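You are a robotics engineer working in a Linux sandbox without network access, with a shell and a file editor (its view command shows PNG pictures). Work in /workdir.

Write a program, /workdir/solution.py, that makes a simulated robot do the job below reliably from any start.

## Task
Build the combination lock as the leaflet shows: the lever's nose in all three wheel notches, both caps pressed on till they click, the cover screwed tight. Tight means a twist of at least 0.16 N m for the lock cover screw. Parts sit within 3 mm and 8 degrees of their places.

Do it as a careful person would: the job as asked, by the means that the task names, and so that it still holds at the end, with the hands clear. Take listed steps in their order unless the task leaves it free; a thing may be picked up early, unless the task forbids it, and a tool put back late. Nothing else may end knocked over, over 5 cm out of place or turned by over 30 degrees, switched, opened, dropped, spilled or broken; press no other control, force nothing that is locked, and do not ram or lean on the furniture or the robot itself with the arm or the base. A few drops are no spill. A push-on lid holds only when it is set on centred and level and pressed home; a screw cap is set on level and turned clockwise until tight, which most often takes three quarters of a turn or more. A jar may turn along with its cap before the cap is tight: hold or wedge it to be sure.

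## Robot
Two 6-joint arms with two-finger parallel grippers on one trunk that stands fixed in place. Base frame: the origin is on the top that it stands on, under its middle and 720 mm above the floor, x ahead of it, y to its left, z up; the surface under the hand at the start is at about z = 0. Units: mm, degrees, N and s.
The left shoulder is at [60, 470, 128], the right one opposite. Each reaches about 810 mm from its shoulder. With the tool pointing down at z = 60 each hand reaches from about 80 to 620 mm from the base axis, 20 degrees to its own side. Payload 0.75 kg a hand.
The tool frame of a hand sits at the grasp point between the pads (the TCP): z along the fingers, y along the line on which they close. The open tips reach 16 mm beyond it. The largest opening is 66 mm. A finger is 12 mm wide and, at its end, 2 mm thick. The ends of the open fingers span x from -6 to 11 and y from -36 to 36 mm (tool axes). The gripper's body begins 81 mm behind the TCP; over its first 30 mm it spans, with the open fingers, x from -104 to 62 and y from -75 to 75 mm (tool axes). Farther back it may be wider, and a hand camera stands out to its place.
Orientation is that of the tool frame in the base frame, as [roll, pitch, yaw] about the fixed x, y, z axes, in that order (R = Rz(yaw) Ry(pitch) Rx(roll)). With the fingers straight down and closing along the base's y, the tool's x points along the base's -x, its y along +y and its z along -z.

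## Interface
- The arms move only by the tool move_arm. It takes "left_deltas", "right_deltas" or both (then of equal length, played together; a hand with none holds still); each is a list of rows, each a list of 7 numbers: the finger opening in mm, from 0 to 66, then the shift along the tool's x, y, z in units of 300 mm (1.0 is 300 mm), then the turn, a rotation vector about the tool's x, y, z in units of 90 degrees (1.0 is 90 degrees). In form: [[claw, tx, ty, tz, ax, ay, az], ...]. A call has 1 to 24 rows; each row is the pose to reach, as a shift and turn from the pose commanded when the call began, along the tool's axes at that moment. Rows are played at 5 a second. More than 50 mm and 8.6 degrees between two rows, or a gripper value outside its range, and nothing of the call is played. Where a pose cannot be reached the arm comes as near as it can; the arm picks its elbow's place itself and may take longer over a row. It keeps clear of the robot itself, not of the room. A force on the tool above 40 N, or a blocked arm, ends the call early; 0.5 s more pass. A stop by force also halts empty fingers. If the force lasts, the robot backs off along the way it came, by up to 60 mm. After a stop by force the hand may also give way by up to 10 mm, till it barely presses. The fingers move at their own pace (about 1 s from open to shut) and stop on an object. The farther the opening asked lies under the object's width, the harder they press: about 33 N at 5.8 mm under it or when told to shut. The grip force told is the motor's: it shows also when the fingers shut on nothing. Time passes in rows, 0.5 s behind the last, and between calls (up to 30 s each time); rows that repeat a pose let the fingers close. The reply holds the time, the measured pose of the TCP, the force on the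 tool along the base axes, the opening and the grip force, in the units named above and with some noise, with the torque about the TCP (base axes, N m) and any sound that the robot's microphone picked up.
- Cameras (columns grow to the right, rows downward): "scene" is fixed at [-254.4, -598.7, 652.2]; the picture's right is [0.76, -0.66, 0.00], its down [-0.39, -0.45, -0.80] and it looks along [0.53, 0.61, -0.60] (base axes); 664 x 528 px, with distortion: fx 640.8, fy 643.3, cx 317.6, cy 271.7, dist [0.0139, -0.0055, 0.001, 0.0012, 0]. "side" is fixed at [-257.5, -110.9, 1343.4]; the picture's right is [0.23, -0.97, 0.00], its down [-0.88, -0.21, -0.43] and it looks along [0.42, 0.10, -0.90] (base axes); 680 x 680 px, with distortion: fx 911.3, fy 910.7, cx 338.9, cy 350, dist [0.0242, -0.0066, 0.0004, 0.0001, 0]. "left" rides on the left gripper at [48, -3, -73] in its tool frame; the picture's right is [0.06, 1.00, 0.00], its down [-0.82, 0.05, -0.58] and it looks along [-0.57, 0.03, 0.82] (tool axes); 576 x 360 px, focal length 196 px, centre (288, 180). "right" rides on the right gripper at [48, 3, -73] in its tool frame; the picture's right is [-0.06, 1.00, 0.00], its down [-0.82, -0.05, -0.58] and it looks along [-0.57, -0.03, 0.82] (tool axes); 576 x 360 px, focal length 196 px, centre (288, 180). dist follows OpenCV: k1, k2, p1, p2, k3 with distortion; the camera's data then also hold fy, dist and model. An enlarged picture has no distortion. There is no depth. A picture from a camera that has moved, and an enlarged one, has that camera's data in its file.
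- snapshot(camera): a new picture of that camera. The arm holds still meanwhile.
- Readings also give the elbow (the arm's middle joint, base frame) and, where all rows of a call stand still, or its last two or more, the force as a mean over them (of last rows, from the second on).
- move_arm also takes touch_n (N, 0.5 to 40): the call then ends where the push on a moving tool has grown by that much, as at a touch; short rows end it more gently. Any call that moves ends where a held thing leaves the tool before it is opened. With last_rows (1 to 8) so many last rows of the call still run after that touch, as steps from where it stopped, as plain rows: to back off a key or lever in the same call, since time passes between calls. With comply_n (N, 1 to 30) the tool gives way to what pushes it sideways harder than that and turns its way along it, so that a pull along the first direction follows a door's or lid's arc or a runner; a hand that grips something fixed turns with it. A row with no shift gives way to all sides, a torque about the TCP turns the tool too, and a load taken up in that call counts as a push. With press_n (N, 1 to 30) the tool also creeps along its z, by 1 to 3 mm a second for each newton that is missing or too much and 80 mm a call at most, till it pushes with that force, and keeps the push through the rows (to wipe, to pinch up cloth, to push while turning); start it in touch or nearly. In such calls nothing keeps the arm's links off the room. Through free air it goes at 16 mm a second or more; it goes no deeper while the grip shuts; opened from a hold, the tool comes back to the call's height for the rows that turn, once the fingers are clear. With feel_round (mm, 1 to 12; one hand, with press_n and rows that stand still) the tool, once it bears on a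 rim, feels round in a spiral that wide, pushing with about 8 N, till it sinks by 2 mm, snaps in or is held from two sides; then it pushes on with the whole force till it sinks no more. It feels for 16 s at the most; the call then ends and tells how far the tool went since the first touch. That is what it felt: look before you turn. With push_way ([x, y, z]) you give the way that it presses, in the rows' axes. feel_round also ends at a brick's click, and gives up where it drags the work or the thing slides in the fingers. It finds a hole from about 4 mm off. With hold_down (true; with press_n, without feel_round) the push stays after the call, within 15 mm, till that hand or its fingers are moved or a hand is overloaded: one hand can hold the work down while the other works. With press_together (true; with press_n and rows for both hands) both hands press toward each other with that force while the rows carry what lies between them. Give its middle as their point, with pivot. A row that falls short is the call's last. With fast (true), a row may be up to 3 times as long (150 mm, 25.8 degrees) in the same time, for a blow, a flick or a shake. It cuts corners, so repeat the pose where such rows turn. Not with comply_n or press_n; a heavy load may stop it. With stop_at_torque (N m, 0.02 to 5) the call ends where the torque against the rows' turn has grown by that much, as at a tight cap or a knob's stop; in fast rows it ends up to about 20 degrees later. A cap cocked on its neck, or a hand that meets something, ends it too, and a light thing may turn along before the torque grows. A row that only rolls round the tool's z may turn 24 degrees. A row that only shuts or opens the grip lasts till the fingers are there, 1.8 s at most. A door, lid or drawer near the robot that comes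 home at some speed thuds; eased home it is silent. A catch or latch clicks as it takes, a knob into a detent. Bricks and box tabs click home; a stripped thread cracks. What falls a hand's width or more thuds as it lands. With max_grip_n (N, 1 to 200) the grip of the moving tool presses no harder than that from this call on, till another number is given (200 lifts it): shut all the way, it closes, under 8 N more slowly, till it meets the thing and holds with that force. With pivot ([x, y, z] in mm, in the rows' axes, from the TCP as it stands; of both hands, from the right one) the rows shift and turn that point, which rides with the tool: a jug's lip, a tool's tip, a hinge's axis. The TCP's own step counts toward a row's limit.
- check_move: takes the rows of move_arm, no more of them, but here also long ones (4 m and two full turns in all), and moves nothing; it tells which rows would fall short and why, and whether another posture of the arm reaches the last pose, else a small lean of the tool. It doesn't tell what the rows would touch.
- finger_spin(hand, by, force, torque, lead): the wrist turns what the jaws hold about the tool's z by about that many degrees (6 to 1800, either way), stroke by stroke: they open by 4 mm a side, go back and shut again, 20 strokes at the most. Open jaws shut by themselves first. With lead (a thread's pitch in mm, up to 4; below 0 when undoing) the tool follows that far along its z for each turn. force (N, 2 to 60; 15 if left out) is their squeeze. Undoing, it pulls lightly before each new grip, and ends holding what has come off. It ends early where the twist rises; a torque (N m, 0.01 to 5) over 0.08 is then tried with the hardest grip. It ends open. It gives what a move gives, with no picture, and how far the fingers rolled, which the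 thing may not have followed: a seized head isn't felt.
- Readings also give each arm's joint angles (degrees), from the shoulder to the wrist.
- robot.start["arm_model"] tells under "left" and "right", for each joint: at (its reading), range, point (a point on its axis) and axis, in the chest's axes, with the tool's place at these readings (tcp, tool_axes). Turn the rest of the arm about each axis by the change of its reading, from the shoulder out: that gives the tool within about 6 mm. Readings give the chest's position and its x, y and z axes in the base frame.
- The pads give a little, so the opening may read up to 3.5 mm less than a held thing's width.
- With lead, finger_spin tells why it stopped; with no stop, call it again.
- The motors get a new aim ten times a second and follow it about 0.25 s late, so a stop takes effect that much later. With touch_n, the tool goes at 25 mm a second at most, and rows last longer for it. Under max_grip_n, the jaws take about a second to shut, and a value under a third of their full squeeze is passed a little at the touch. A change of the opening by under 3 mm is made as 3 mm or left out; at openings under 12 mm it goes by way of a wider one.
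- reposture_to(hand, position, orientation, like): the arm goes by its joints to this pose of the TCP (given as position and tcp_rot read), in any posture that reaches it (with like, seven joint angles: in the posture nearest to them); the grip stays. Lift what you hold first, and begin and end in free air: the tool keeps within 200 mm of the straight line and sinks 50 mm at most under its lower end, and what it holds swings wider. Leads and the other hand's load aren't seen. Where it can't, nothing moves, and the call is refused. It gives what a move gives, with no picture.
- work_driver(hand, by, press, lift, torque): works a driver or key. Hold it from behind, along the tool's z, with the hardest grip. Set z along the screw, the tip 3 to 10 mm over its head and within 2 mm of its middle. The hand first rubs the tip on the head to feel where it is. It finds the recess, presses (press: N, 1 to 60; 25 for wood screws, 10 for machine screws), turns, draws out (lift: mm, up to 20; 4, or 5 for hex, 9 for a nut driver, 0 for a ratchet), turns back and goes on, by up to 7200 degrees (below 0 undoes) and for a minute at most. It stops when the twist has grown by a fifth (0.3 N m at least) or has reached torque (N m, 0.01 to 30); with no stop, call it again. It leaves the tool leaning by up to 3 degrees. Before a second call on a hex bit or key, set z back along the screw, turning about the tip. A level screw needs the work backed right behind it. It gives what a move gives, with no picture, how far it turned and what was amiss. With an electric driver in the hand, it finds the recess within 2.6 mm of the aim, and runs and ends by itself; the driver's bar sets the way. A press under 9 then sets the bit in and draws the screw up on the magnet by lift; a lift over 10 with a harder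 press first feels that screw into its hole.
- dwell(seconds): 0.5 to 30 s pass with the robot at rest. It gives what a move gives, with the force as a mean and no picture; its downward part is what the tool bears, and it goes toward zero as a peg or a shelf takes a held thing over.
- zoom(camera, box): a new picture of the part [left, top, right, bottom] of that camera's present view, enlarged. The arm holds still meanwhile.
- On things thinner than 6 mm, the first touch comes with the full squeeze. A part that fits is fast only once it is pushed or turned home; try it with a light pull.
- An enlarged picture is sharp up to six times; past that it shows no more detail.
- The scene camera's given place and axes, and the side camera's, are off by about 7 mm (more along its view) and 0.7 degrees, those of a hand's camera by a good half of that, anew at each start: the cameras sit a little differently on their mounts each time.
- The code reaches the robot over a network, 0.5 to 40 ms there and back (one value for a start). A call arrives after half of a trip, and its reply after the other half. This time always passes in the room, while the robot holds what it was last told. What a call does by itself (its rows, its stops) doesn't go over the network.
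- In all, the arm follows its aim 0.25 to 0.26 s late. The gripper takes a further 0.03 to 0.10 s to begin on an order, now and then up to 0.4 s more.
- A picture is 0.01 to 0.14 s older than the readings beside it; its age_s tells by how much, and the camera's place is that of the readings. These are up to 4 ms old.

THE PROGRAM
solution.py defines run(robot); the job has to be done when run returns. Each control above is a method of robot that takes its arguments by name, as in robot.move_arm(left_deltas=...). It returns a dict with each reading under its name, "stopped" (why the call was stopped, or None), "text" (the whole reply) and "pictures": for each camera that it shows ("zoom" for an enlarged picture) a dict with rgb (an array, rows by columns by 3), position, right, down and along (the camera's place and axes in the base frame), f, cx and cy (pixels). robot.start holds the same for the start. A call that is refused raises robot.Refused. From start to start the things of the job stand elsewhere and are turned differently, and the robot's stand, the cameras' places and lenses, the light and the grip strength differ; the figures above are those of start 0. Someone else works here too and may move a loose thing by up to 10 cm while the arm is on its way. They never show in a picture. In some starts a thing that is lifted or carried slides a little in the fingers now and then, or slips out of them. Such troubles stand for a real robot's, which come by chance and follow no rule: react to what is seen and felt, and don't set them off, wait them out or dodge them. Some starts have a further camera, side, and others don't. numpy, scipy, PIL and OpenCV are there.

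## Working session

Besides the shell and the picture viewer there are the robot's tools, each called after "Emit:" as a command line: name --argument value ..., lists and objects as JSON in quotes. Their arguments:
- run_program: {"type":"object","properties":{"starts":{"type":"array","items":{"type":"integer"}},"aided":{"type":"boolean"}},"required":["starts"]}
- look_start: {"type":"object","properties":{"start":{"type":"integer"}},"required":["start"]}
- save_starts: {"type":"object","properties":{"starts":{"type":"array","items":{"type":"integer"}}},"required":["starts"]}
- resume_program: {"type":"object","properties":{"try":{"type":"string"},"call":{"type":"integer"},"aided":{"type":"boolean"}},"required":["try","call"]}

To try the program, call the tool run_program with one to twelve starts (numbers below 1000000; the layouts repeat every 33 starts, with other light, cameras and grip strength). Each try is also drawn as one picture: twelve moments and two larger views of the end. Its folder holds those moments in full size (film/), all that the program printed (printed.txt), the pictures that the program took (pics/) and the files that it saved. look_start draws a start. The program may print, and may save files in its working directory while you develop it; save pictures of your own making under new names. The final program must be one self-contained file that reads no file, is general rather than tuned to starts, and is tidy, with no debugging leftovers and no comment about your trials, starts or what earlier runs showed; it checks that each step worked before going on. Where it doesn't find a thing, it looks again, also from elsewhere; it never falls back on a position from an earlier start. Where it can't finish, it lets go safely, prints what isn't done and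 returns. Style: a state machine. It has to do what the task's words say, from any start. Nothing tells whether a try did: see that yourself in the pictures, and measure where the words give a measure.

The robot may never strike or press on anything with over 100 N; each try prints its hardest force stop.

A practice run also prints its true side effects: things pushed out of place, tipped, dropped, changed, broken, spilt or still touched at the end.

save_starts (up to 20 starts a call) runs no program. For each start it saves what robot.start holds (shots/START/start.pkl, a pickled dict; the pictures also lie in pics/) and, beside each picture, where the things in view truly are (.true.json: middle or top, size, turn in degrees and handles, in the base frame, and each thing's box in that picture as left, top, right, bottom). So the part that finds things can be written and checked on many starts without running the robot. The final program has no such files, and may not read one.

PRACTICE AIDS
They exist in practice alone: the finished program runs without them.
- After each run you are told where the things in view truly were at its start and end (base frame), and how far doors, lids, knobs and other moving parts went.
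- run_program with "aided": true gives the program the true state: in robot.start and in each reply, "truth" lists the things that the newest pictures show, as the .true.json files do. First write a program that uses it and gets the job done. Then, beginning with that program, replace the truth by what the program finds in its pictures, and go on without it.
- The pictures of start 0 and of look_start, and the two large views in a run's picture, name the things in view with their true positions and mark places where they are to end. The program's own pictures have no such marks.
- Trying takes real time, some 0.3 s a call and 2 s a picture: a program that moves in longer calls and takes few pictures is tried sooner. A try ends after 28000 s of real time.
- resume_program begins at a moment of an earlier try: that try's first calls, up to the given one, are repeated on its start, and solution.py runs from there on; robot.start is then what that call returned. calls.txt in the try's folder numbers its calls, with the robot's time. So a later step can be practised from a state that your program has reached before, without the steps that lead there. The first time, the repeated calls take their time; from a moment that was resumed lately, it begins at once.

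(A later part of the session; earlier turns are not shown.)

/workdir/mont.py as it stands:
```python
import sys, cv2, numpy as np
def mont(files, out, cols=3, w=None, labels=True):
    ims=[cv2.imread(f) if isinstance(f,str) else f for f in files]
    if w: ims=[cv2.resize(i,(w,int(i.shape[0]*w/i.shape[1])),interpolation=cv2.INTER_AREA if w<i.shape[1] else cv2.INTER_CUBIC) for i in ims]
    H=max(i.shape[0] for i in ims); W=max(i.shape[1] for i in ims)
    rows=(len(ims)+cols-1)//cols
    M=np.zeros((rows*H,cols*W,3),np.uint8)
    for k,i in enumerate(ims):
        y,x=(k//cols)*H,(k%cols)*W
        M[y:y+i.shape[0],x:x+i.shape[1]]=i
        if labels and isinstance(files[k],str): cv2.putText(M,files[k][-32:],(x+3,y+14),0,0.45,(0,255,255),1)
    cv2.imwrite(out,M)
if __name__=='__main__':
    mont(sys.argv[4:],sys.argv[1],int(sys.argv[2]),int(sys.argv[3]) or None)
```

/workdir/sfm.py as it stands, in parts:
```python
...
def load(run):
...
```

View /workdir/pics/m1.png

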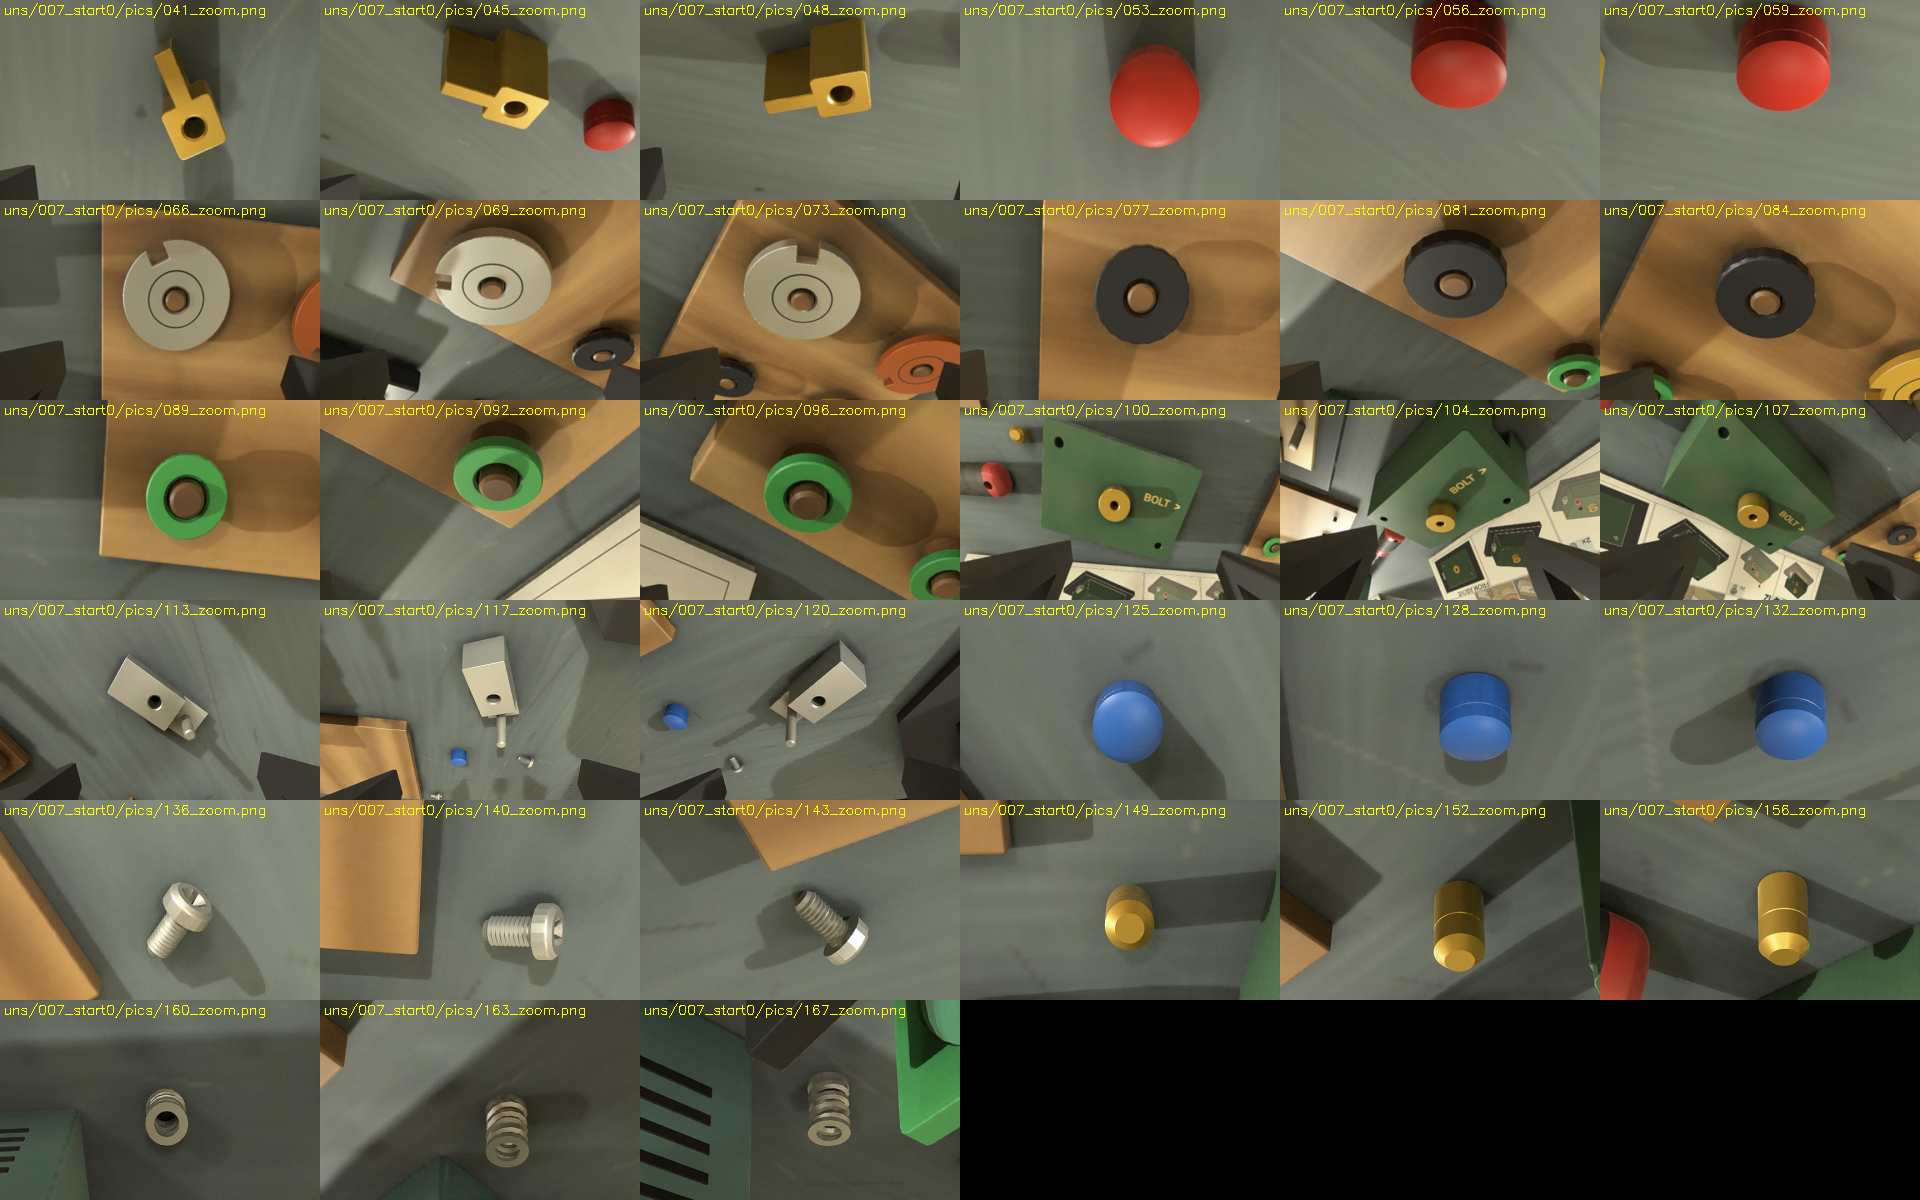

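```bash
cd /workdir; cat ortho.py; python3 mont.py pics/m1.png 4 480 $(for i in 1 2 3 5 7 8 9 11 13 16 19 22; do echo shots/$i/pics/000_scene.png; done)
```

```text
import pickle,cv2,numpy as np,sys
from mont import mont
def proj(p,X):
    d=X-p['position']; z=d@p['along']; x=d@p['right']/z; y=d@p['down']/z
    if 'dist' in p:
        k1,k2,p1,p2,k3=p['dist']; r2=x*x+y*y; g=1+k1*r2+k2*r2*r2
        x,y=x*g+2*p1*x*y+p2*(r2+2*x*x), y*g+p1*(r2+2*y*y)+2*p2*x*y
    return p['cx']+p['f']*x,p['cy']+p.get('fy',p['f'])*y,z
ims=[]
for i in map(int,sys.argv[2:]):
    s=pickle.load(open(f'shots/{i}/start.pkl','rb')); p=s['pictures']['scene']
    k=2.0
    xs=np.arange(750,-150,-k); ys=np.arange(800,-520,-k)
    X=np.stack([*np.meshgrid(xs,ys,indexing='ij'),np.zeros((len(xs),len(ys)))],-1)
    u,v,z=proj(p,X); im=cv2.remap(p['rgb'][...,::-1],u.astype('f'),v.astype('f'),1)
    im=np.clip(im*(110/np.median(im[im>0])),0,255).astype('uint8')
    f=lambda x,y:(int((800-y)/k),int((750-x)/k))
    for sy in(470,-470): cv2.circle(im,f(60,sy),int(585/k),(0,255,255),1); cv2.circle(im,f(60,sy),3,(0,255,255),1)
    cv2.line(im,f(750,570),f(-150,570),(0,0,255),1); cv2.circle(im,f(0,0),3,(0,0,255),1)
    cv2.putText(im,str(i),(5,20),0,.7,(0,255,255),2); ims.append(im)
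mont(ims,sys.argv[1],3)
```

View /workdir/pics/m1.png

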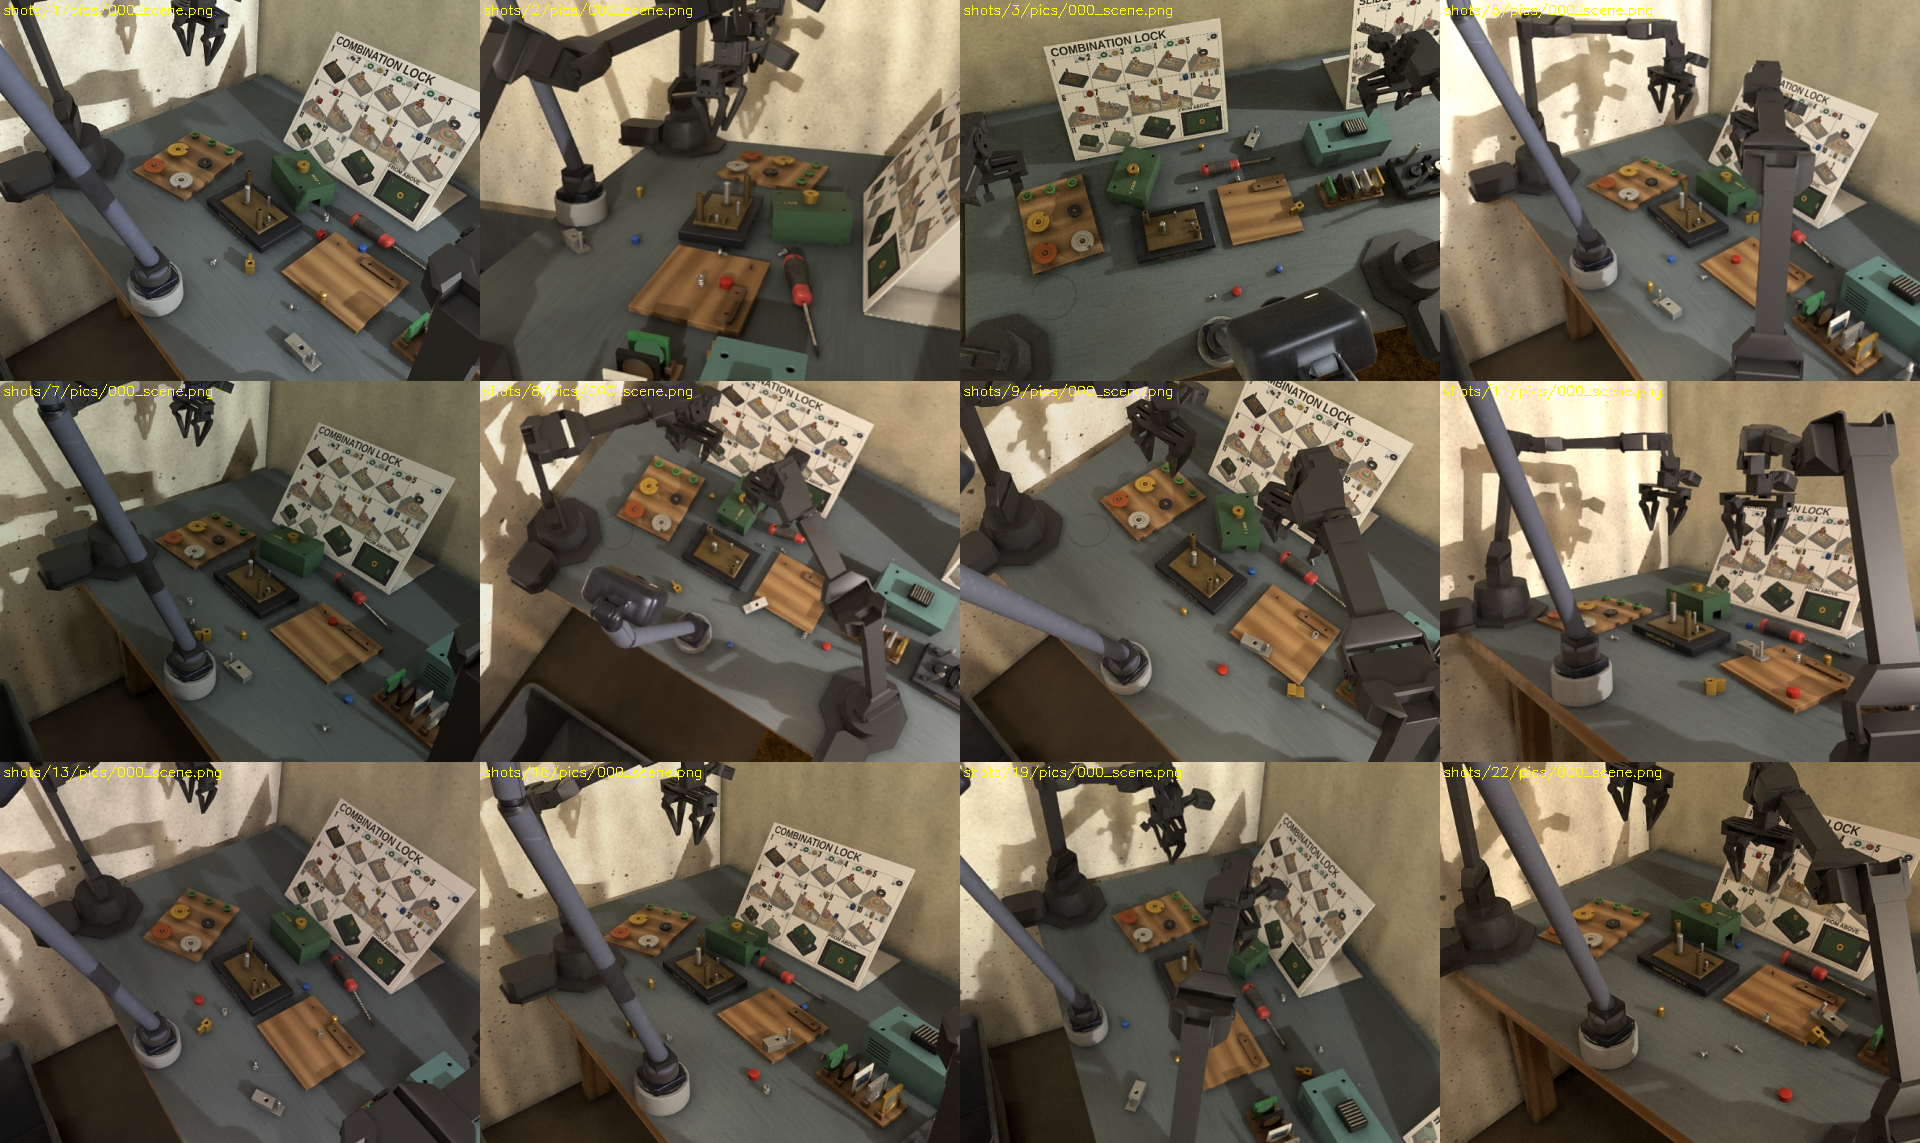

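```bash
mkdir -p /workdir/src /workdir/dev; cd /workdir
cat > src/00_head.py <<'EOF'
"""Build the combination lock with a two-armed robot.

The arms first calibrate their joints and hand cameras on pictures of the bench and map it.
A state machine then takes the parts in the leaflet's order: find, pick, relay or stand up
where needed, fit, verify. Lengths are in mm, angles in degrees, poses are 4 x 4 matrices.
"""
from dataclasses import dataclass, field
from itertools import product

import cv2
import numpy as np
from scipy import ndimage, sparse
from scipy.sparse.csgraph import connected_components
from scipy.spatial.transform import Rotation

X, Y, Z = 0, 1, 2
UP = np.array([0.0, 0.0, 1.0])


class Trouble(Exception):
    """A step did not work out."""


EOF
cat > src/10_geometry.py <<'EOF'
# ---------------------------------------------------------------- geometry

def rot(axis, degrees):
    """Turn about a coordinate axis; an array of angles gives an array of poses."""
    angle = np.radians(degrees)
    T = np.zeros(np.shape(angle) + (4, 4))
    i, j = (axis + 1) % 3, (axis + 2) % 3
    T[..., axis, axis] = T[..., 3, 3] = 1
    T[..., i, i] = T[..., j, j] = np.cos(angle)
    T[..., j, i], T[..., i, j] = np.sin(angle), -np.sin(angle)
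    return T


def shift(x=0.0, y=0.0, z=0.0):
    offset = np.stack(np.broadcast_arrays(x, y, z), -1)
    T = np.tile(np.eye(4), offset.shape[:-1] + (1, 1))
    T[..., :3, 3] = offset
    return T


def make_pose(position, matrix):
    T = shift(*position)
    T[:3, :3] = Rotation.from_matrix(matrix).as_matrix()
    return T


def small_pose(step):
    """Pose from a shift and a rotation vector."""
    return make_pose(step[:3], Rotation.from_rotvec(step[3:], degrees=True).as_matrix())


def pose_step(T):
    """Shift and rotation vector of a pose."""
    turn = Rotation.from_matrix(T[..., :3, :3]).as_rotvec(degrees=True)
    return np.concatenate([T[..., :3, 3], turn], -1)


def apply(T, points):
    return np.asarray(points) @ np.swapaxes(T[..., :3, :3], -1, -2) + T[..., None, :3, 3].reshape(
        T.shape[:-2] + (1,) * (np.ndim(points) - 1) + (3,))


def unit(vectors):
    return vectors / np.maximum(norm(vectors, axis=-1, keepdims=True), 1e-9)


def angle_between(a, b):
    return np.degrees(np.arccos(np.clip(np.sum(unit(a) * unit(b), -1), -1, 1)))


def wrap(degrees):
    return (degrees + 180) % 360 - 180


def heading(vector):
    return np.degrees(np.arctan2(vector[..., Y], vector[..., X]))


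def grid(*axes):
    """All combinations of the given values, one flat array for each axis."""
    return [a.ravel().astype(float) for a in np.meshgrid(*axes, indexing='ij')]


inv, norm = np.linalg.inv, np.linalg.norm
DOWN = rot(Y, 180)


EOF
cat > src/20_arm.py <<'EOF'
# ---------------------------------------------------------------- arms

UPPER_ARM, FOREARM, HAND_LENGTH, ELBOW_CRANK = 305.9, 300.0, 199.74, 11.22
JOINT_LOW = np.array([-170, -100, 8, -110, 14, -170])
JOINT_HIGH = np.array([170, 66, 172, 110, 122, 170])
DEAD_BAND = np.array([0.3, 0.5, 0.5, 0.2, 0.2, 0.35])
ROW_TURN, MAX_ROWS, WIDE_OPEN = 8.0, 20, 66.0


class Link:
    """The robot's controls, with the newest readings kept."""

    def __init__(self, robot):
        self.robot, self.reading = robot, robot.start

    def call(self, control, **arguments):
        try:
            reply = getattr(self.robot, control)(**arguments)
        except self.robot.Refused as refusal:
            raise Trouble(f'{control} was refused: {refusal}') from refusal
        if 'left_position' in reply:
            self.reading = reply
        return reply


class Arm:
    """One arm. Poses and joints are true ones, that is readings corrected by the calibration."""

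    def __init__(self, link, side):
        self.link, self.side = link, side
        self.sign = -1 if side == 'left' else 1
        self.shoulder = np.array([60.0, -470.0 * self.sign, 128.0])
        self.offset = np.zeros(6)
        self.sag = np.array([0, -1.0, -0.6, 0, 0, 0])
        self.drive = np.zeros(6)
        self.opening = WIDE_OPEN
        self.command = self.read_joints()
        self.aim = self.command.copy()
        self.in_step = False
        picture = link.reading['pictures'][side]
        self.told_mount = inv(self.read_pose()) @ told_camera(picture)
        self.mount = self.told_mount.copy()

    def frames(self, joints):
        """Poses of the shoulder, the elbow, the wrist's three joints and the tool."""
        q = np.moveaxis(np.asarray(joints, float), -1, 0)
        waist = shift(*self.shoulder) @ rot(Z, self.sign * q[0])
        elbow = waist @ rot(Y, q[1] + ELBOW_CRANK) @ shift(z=UPPER_ARM)
        wrist = elbow @ rot(Y, q[2] - 90 - ELBOW_CRANK) @ shift(x=FOREARM)
        hand = wrist @ rot(X, self.sign * q[3]) @ rot(Y, q[4]) @ rot(X, self.sign * q[5])
        return elbow, wrist, hand @ rot(Y, 90) @ shift(z=HAND_LENGTH)

    def forward(self, joints):
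        return self.frames(joints)[-1]

    def inverse(self, T):
        """Joints for tool poses, elbow up; NaN where out of reach."""
        wrist = T[..., :3, 3] - HAND_LENGTH * T[..., :3, Z] - self.shoulder
        out, high = norm(wrist[..., :2], axis=-1), wrist[..., Z]
        span = np.hypot(out, high)
        cosine = (UPPER_ARM ** 2 + span ** 2 - FOREARM ** 2) / (2 * UPPER_ARM * span)
        lean = np.arctan2(out, high) - np.arccos(np.where(abs(cosine) < 1, cosine, np.nan))
        pitch = np.degrees(np.arctan2(UPPER_ARM * np.cos(lean) - high, out - UPPER_ARM * np.sin(lean)))
        W = rot(Y, -pitch) @ rot(Z, -heading(wrist)) @ T @ rot(Y, -90)
        second = np.degrees(lean) - ELBOW_CRANK
        return np.stack([self.sign * heading(wrist), second, pitch + 90 - second,
                         self.sign * np.degrees(np.arctan2(W[..., 1, 0], -W[..., 2, 0])),
                         np.degrees(np.arccos(np.clip(W[..., 0, 0], -1, 1))),
                         self.sign * np.degrees(np.arctan2(W[..., 0, 1], W[..., 0, 2]))], -1)

    def read(self, name):
        return self.link.reading[f'{self.side}_{name}']

    def read_pose(self):
        turn = Rotation.from_euler('xyz', self.read('tcp_rot'), degrees=True)
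        return make_pose(self.read('position'), turn.as_matrix())

    def read_joints(self):
        return self.inverse(self.read_pose())

    @property
    def joints(self):
        return self.read_joints() + self.offset

    @property
    def pose(self):
        return self.forward(self.joints)

    def send(self, commands, **options):
        """Play joint commands as rows; tells whether all of them were played."""
        for first in range(0, len(commands), MAX_ROWS):
            chunk = np.array(commands[first:first + MAX_ROWS])
            steps = pose_step(inv(self.forward(self.command)) @ self.forward(chunk))
            rows = [[float(self.opening), *map(float, step / ([300] * 3 + [90] * 3))] for step in steps]
            reply = self.link.call('move_arm', **{f'{self.side}_deltas': rows}, **options)
            self.command = chunk[-1]
            if reply['stopped']:
                self.lose_step()
                return False
        return True

    def lose_step(self):
        """After a call that moved the command by itself, take the command to be where the arm is."""
        self.command, self.aim = self.read_joints(), self.joints
        self.in_step = False

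    def regain_step(self):
        """In free air, give the arm an absolute command so that relative rows add up again."""
        self.aim = self.joints
        self.command = self.read_joints() + self.sag
        T = self.forward(self.command)
        angles = Rotation.from_matrix(T[:3, :3]).as_euler('xyz', degrees=True)
        self.link.call('reposture_to', hand=self.side, position=T[:3, 3].tolist(),
                       orientation=angles.tolist(), like=np.insert(self.command, 2, 0).tolist())
        self.in_step = True

    def follow(self, waypoints, speed=40.0, hold=0, **options):
        """Go through joint waypoints at `speed` mm a row, leading each joint by its sag and friction."""
        path = np.vstack([self.aim, waypoints])
        fine = np.vstack([np.linspace(a, b, 8, endpoint=False) for a, b in zip(path, path[1:])] + [path[-1]])
        poses = self.forward(fine)
        steps = pose_step(inv(poses[:-1]) @ poses[1:])
        effort = np.maximum(norm(steps[:, :3], axis=1) / speed, norm(steps[:, 3:], axis=1) / (0.7 * ROW_TURN))
        clock = np.r_[0, np.cumsum(effort + 1e-9)]
        ticks = np.linspace(0, clock[-1], int(np.ceil(clock[-1])) + 1)[1:]
        commands, start = [], self.joints
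        for tick in ticks:
            aim = np.array([np.interp(tick, clock, joint) for joint in fine.T])
            moving = abs(aim - self.aim) > 0.05
            self.drive = np.where(moving, np.sign(aim - self.aim), self.drive)
            self.aim = aim
            commands.append(aim - self.offset + self.sag + DEAD_BAND * self.drive)
        return self.send(commands + commands[-1:] * hold, **options)


def told_camera(picture):
    return make_pose(picture['position'], np.array([picture['right'], picture['down'], picture['along']]).T)


EOF
cat > build.py <<'EOF'
"""python3 build.py [dev files...]  -> solution.py"""
import glob, sys
text = ''.join(open(f).read() for f in sorted(glob.glob('/workdir/src/*.py'))).rstrip() + '\n'
open('/workdir/core.py', 'w').write(text)
for f in sys.argv[1:]:
    text += '\n\n' + open(f).read()
open('/workdir/solution.py', 'w').write(text)
print(len(text.splitlines()), 'lines')
EOF
cat > dev/log.py <<'EOF'
import pickle, time
np.set_printoptions(precision=2, suppress=True, linewidth=200)
LOG = []
def _strip(r):
    d = {k: v for k, v in r.items() if k != 'pictures'}
    d['pictures'] = {c: {k: v for k, v in p.items() if k != 'rgb'} for c, p in (r.get('pictures') or {}).items()}
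    return d
class Logged:
    def __init__(s, robot):
        s.robot = robot; s.start = robot.start; s.Refused = robot.Refused
        LOG.append(('start', {}, _strip(robot.start)))
    def __getattr__(s, name):
        def f(**kw):
            r = getattr(s.robot, name)(**kw); LOG.append((name, kw, _strip(r))); return r
        return f
def save_log(): pickle.dump(LOG, open('log.pkl', 'wb'))
_out = None
def note(*a):
    global _out
    if _out is None: _out = open('notes.txt', 'a')
    print(f'[{len(LOG)-1}]', *a, file=_out, flush=True)
EOF
python3 build.py; python3 -c "
from core import *
import pickle
np.set_printoptions(precision=3,suppress=True)
class R: start=pickle.load(open('shots/0/start.pkl','rb'))
for s in ('left','right'):
    a=Arm(Link(R),s); print(a.read_joints(), a.read('joint angles')); print(a.forward(a.read_joints())-a.read_pose()); print(a.told_mount)
print({k:v for k,v in R.start['pictures']['left'].items() if k!='rgb'})
print(apply(rot(Z,np.array([0,90.])),np.eye(3)[:2]), apply(rot(Z,90),[1,0,0]), apply(rot(Z,np.array([0,90.])),[1,0,0]))
"; cat runs/007_start0/calls.txt | head -8
```

```text
227 lines
[38.911  0.729 90.813  0.019 89.598 38.805] [39.0, 0.8, 0.0, 90.8, 0.0, 89.6, 38.8]
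[[-0.  0. -0. -0.]
 [ 0.  0.  0.  0.]
 [ 0.  0.  0.  0.]
 [ 0.  0.  0.  0.]]
[[  0.06   -0.816  -0.575  48.244]
 [  0.998   0.048   0.036  -2.992]
 [ -0.001  -0.576   0.818 -72.893]
 [  0.      0.      0.      1.   ]]
[ 55.833  38.617  33.809   0.121 108.991  55.363] [55.8, 38.6, 0.0, 33.9, 0.1, 109.0, 55.3]
[[ 0. -0.  0. -0.]
 [-0.  0.  0. -0.]
 [-0.  0. -0.  0.]
 [ 0.  0.  0.  0.]]
[[ -0.059  -0.816  -0.575  48.211]
 [  0.998  -0.049  -0.034   3.806]
 [ -0.     -0.576   0.818 -73.238]
 [  0.      0.      0.      1.   ]]
{'position': array([292.4, 240.5, 293.1]), 'right': array([-0.058,  0.998,  0.014]), 'down': array([0.825, 0.04 , 0.563]), 'along': array([ 0.562,  0.044, -0.826]), 'f': 195.6, 'cx': 288.0, 'cy': 180.0, 'age_s': 0.022}
[[[ 1.  0.  0.]
  [ 0.  1.  0.]]

 [[ 0.  1.  0.]
  [-1.  0.  0.]]] [0. 1. 0.] [[1. 0. 0.]
 [0. 1. 0.]]
1 2.2 s move_arm
2 4.3 s move_arm
3 4.3 s snapshot
4 4.4 s zoom
5 4.4 s zoom
6 4.5 s zoom
7 7.0 s move_arm
8 7.1 s snapshot
```

```bash
cd /workdir
cat > dev/e5.py <<'EOF'
BODY = np.array(list(product((-104, -50, 0, 70), (-75, 0, 75), (-81, -111, -200))) + [(0, 0, 16), (0, 45, 0), (0, -45, 0), (65, 0, -61)], float)
def feasible(arm, T):
    q = arm.inverse(T); ok = np.all((q > JOINT_LOW) & (q < JOINT_HIGH), -1) & (q[:, 2] > 20)
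    P = apply(T, BODY)
    ok &= (P[..., 2].min(1) > 135) & (P[..., 0].max(1) < 570) & (P[..., 1].max(1) < 490) & (norm(T[:, :2, 3], axis=1) > 175) & (norm(P[..., :2], axis=-1).min(1) > 60) & (P[..., 0].min(1) > 20)
    if arm.side == 'left': ok &= arm.frames(np.nan_to_num(q))[0][:, 1, 3] < 490
    return ok, q
def survey(link, arm):
    ys = (60, 200, 340) if arm.side == 'left' else (-60, -190, -320)
    k = 0
    for lap in (0, 1):
        spots = [(x, y) for i, y in enumerate(ys) for x in (110, 260, 410)[::1 - 2 * (i % 2)]]
        for x, y in spots[::1 - 2 * lap]:
            yaw, way, slant = grid(np.arange(0, 360, 15), np.arange(0, 360, 30), (8, 18, 28))
            T = shift(x, y, 0) @ rot(Z, way) @ rot(Y, slant) @ rot(Z, yaw - way) @ DOWN @ shift(z=-320) @ rot(Y, 10) @ inv(shift(*arm.mount[:3, 3]))
            ok, q = feasible(arm, T)
            want = 130 * np.sin(k * 0.9 + lap)
            cost = abs(q[:, 5] - want) / 30 + abs(wrap(way - 137.5 * k)) / 60 + abs(slant - (24 if k % 3 else 10)) / 10
            k += 1
            if not ok.any(): note('none', x, y); continue
            i = np.argmin(np.where(ok, cost, 1e9))
            arm.follow([q[i]], hold=1)
            note(arm.side, x, y, q[i], way[i], slant[i], arm.joints - q[i])
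            link.call('snapshot', camera=arm.side); link.call('zoom', camera=arm.side, box=[144, 0, 432, 180])
def goto(arm, T, **k): return arm.follow([arm.inverse(T)], **k)
def settle_test(link, a):
    rng = np.random.default_rng(int(link.reading['left_position'][0] * 10))
    out = []
    for trial in range(8):
        T = shift(rng.uniform(240, 300), rng.uniform(40, 160), 135) @ rot(Z, rng.uniform(-150, 30)) @ DOWN
        goto(a, shift(z=40) @ T)
        qt = a.inverse(T); qup = a.inverse(shift(z=14) @ T); d = np.sign(qt - qup); d[[0, 3, 5]] = 1
        qup[[0, 3, 5]] -= (0.6, 1.0, 1.0)
        for it in range(5):
            a.follow([qup], speed=20)
            a.follow([qt], speed=5 if trial % 2 else 20, hold=1)
            e = a.joints - qt; ep = (a.pose - T)[:3, 3]
            a.sag = a.sag - e * (1 if it == 0 else 0.5)
            out.append(('ilc', trial, it, e, ep))
            if it >= 3 or trial >= 4:
                pass
        if trial >= 4:
            for it in range(3):
                J = np.array([(a.forward(a.joints + np.eye(6)[j] * 0.01) - a.pose)[:2, 3] * 100 for j in (3, 4)]).T
                dq = np.linalg.solve(J, (T - a.pose)[:2, 3]); c = a.command.copy(); c[3:5] += dq
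                b = c.copy(); b[3:5] -= d[3:5] * 1.2
                a.send([b, b, c, c]); a.aim[3:5] += dq
                out.append(('wrist', trial, it, a.joints - qt, (a.pose - T)[:3, 3]))
        for it in range(3):
            dq = a.inverse(shift(z=-4) @ a.pose) - a.joints
            a.follow([a.aim + dq], speed=2)
            out.append(('push', trial, it, a.joints - qt, (a.pose - T)[:3, 3]))
    pickle.dump(out, open('settle.pkl', 'wb'))
def run(robot):
    link = Link(Logged(robot)); L, R = Arm(link, 'left'), Arm(link, 'right')
    try:
        L.regain_step(); R.regain_step()
        goto(R, shift(300, -380, 230) @ rot(Z, 20) @ DOWN)
        survey(link, L)
        goto(L, shift(330, 330, 230) @ rot(Z, -30) @ DOWN)
        survey(link, R)
        goto(R, shift(300, -380, 230) @ rot(Z, 20) @ DOWN)
        settle_test(link, L)
    finally:
        save_log()
EOF
python3 build.py dev/log.py dev/e5.py
cat > dev/fake.py <<'EOF'
"""kinematic stand-in for the robot, to catch slips in the code"""
import pickle, numpy as np
from scipy.spatial.transform import Rotation as Rot
class Fake:
    class Refused(Exception): pass
    def __init__(s, n=0):
        s.start = pickle.load(open(f'/workdir/shots/{n}/start.pkl', 'rb')); s.r = {k: v for k, v in s.start.items() if k != 'pictures'}; s.t = 0
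        s.P = {h: (np.array(s.r[h + '_position']), Rot.from_euler('xyz', s.r[h + '_tcp_rot'], degrees=True)) for h in ('left', 'right')}
    def rep(s):
        r = dict(s.r, stopped=None, t=s.t)
        for h, (p, R) in s.P.items(): r[h + '_position'] = p; r[h + '_tcp_rot'] = R.as_euler('xyz', degrees=True)
        return r
    def move_arm(s, **k):
        for h in s.P:
            if h + '_deltas' in k:
                rows = np.array(k[h + '_deltas']); assert len(rows) <= 24
                d = np.diff(np.vstack([np.zeros(7), rows]), axis=0)
                assert np.linalg.norm(d[:, 1:4], axis=1).max() * 300 < 50, d; assert np.linalg.norm(d[:, 4:], axis=1).max() * 90 < 8.6, np.linalg.norm(d[:, 4:], axis=1) * 90
                p, R = s.P[h]; s.P[h] = (p + R.apply(rows[-1, 1:4] * 300), R * Rot.from_rotvec(rows[-1, 4:] * 90, degrees=True)); s.t += .2 * len(rows) + .55
        return s.rep()
    def reposture_to(s, hand, position, orientation, like=None):
        s.P[hand] = (np.array(position), Rot.from_euler('xyz', orientation, degrees=True)); return s.rep()
    def snapshot(s, camera): return {'pictures': {camera: s.start['pictures'][camera]}}
    def zoom(s, camera, box): return {'pictures': {'zoom': s.start['pictures'][camera]}}
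EOF
mkdir -p /tmp/w; cd /tmp/w; rm -f notes.txt; PYTHONPATH=/workdir:/workdir/dev python3 -c "
import solution, fake
f=fake.Fake(); solution.run(f); print(f.t)"; cat notes.txt
```

```text
317 linesTraceback (most recent call last):
  File "<string>", line 2, in <module>
    import solution, fake
  File "/workdir/solution.py", line 10, in <module>
    import cv2
ModuleNotFoundError: No module named 'cv2'
cat: notes.txt: No such file or directory
```

```bash
echo $PYTHONPATH; cd /tmp/w; rm -f notes.txt; PYTHONPATH=$PYTHONPATH:/workdir:/workdir/dev python3 -c "
import solution, fake
f=fake.Fake(); solution.run(f); print(f.t)"; cat notes.txt
```

```text
313.34999999999997
[4] left 110 60 [ 66.74  37.18  37.82  17.2  121.33  -2.92] 0.0 18.0 [ 0.3  -0.5  -1.1   0.2   0.2  -0.35]
[8] left 260 60 [ 73.79 -14.75 111.02 -10.4   61.34 104.84] 150.0 28.0 [ 0.3  -1.5  -0.1  -0.2  -0.2   0.35]
[11] left 410 60 [ 66.37  29.78  49.82 -19.86  96.94 122.12] 210.0 28.0 [-0.3  -0.5  -1.1  -0.2   0.2   0.35]
[14] left 410 200 [25.45 11.85 73.86 12.78 93.36 55.6 ] 120.0 8.0 [-0.3  -1.5  -0.1   0.2  -0.2  -0.35]
[18] left 260 200 [ 73.91  -4.76  95.94 -16.42  91.52 -60.64] 180.0 8.0 [ 0.3  -1.5  -0.1  -0.2  -0.2  -0.35]
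[21] left 110 200 [  65.28    7.4    82.84    8.67  106.17 -129.13] 330.0 28.0 [-0.3  -0.5  -1.1   0.2   0.2  -0.35]
[24] left 110 340 [ 40.35 -14.76 109.69   8.09 105.56 -95.63] 0.0 28.0 [-0.3  -1.5  -0.1  -0.2  -0.2   0.35]
[27] left 260 340 [ 71.83   6.62  94.1  -21.2  108.23  -2.83] 240.0 28.0 [ 0.3  -0.5  -1.1  -0.2   0.2   0.35]
[31] left 410 340 [ 23.39  19.52  62.18  -1.6  108.74 113.8 ] 300.0 18.0 [-0.3  -0.5  -1.1   0.2   0.2   0.35]
[34] left 410 340 [12.19  2.41 85.    7.   93.88 27.09] 150.0 8.0 [-0.3  -1.5  -0.1   0.2  -0.2  -0.35]
[38] left 260 340 [ 53.73  19.05  75.59 -13.49 116.78 -71.16] 300.0 28.0 [ 0.3  -0.5  -1.1  -0.2   0.2  -0.35]
[41] left 110 340 [  55.55  -13.01  106.97    3.8   105.6  -125.29] 330.0 28.0 [ 0.3  -1.5  -0.1   0.2  -0.2  -0.35]
[44] left 110 200 [ 74.1    2.75  86.32   2.5  103.64 -91.7 ] 330.0 18.0 [ 0.3  -0.5  -1.1  -0.2  -0.2   0.35]
[48] left 260 200 [ 37.51  29.19  54.08  13.68 120.61  11.21] 0.0 18.0 [-0.3  -0.5  -1.1   0.2   0.2   0.35]
[52] left 410 200 [ 17.06 -11.9  109.13  23.45  67.77 100.16] 120.0 18.0 [-0.3  -1.5  -0.1   0.2  -0.2   0.35]
[55] left 410 60 [ 50.05  28.59  46.77   0.35  97.54 124.63] 210.0 8.0 [ 0.3  -0.5  -1.1  -0.2   0.2   0.35]
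[58] left 260 60 [30.65 13.63 84.84 34.9  89.74 41.11] 60.0 28.0 [-0.3  -1.5  -0.1   0.2  -0.2  -0.35]
[62] left 110 60 [ 68.44 -11.56 104.72  13.15  73.59 -68.18] 60.0 28.0 [ 0.3  -1.5  -0.1  -0.2  -0.2  -0.35]
[66] right 110 -60 [ 66.66  37.11  38.06  17.15 121.2   -3.06] 0.0 18.0 [ 0.3  -0.5  -1.1   0.2   0.2  -0.35]
[70] right 260 -60 [ 72.56  21.84  58.19  -7.97 101.61 101.07] 150.0 18.0 [ 0.3  -1.5  -0.1  -0.2  -0.2   0.35]
[73] right 410 -60 [ 26.24  -0.61 104.27  35.45  58.66 133.4 ] 270.0 28.0 [-0.3  -1.5  -0.1   0.2  -0.2   0.35]
[77] right 410 -190 [ 38.93  31.76  41.31   0.24 114.04  54.5 ] 120.0 8.0 [ 0.3  -0.5  -1.1  -0.2   0.2  -0.35]
[81] right 260 -190 [ 65.86 -21.55 112.   -10.15  77.72 -51.64] 240.0 18.0 [ 0.3  -1.5  -0.1  -0.2  -0.2  -0.35]
[84] right 110 -190 [  47.28  -22.09  114.79   19.95   86.77 -132.54] 330.0 28.0 [-0.3  -1.5  -0.1   0.2   0.2  -0.35]
[87] right 110 -320 [ 66.87 -18.51 108.93   0.84 102.5  -99.16] 30.0 18.0 [ 0.3  -0.5  -1.1  -0.2   0.2   0.35]
[91] right 260 -320 [-22.61 -36.41 130.51  28.78  92.88   4.58] 240.0 28.0 [-0.3  -1.5  -0.1   0.2  -0.2   0.35]
[94] right 410 -320 [ 25.72  21.34  59.41  -1.16 109.74 116.21] 60.0 18.0 [ 0.3  -0.5  -1.1  -0.2   0.2   0.35]
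[97] right 410 -320 [23.66  7.3  78.23 -0.19 97.53 38.82] 150.0 8.0 [-0.3  -1.5  -0.1   0.2  -0.2  -0.35]
[100] right 260 -320 [  5.95  -5.66 100.54  16.11 100.17 -70.04] 300.0 28.0 [-0.3  -1.5  -0.1   0.2   0.2  -0.35]
[103] right 110 -320 [  57.75   -9.77  103.85    4.56  105.33 -123.02] 30.0 28.0 [ 0.3  -1.5  -0.1  -0.2   0.2  -0.35]
[106] right 110 -190 [ 65.88 -16.33 105.64   7.96  89.87 -84.08] 330.0 18.0 [ 0.3  -1.5  -0.1   0.2  -0.2   0.35]
[110] right 260 -190 [ 30.81  17.18  72.49  18.94 108.53  17.85] 330.0 18.0 [-0.3  -0.5  -1.1   0.2   0.2   0.35]
[113] right 410 -190 [ 55.65  27.6   52.53 -16.95 107.15 111.66] 120.0 28.0 [ 0.3  -0.5  -1.1  -0.2  -0.2   0.35]
[116] right 410 -60 [ 39.02  17.44  67.62  13.98  83.58 128.84] 270.0 8.0 [-0.3  -1.5  -0.1   0.2  -0.2   0.35]
[119] right 260 -60 [ 43.11  38.4   37.58  24.29 116.77  35.61] 330.0 18.0 [ 0.3  -0.5  -1.1   0.2   0.2  -0.35]
[123] right 110 -60 [ 68.39 -11.41 104.62  13.16  73.56 -68.25] 300.0 28.0 [ 0.3  -1.5  -0.1  -0.2  -0.2  -0.35]
```

```bash
cd /workdir; (setsid nohup sh -c 'for i in $(seq 200); do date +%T; free -m | sed -n 2p; ps -eo rss,pcpu,cmd --sort=-rss | head -3 | cut -c1-120; sleep 15; done' > /tmp/mon.txt 2>&1 &)
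```

```text
(no output)
```

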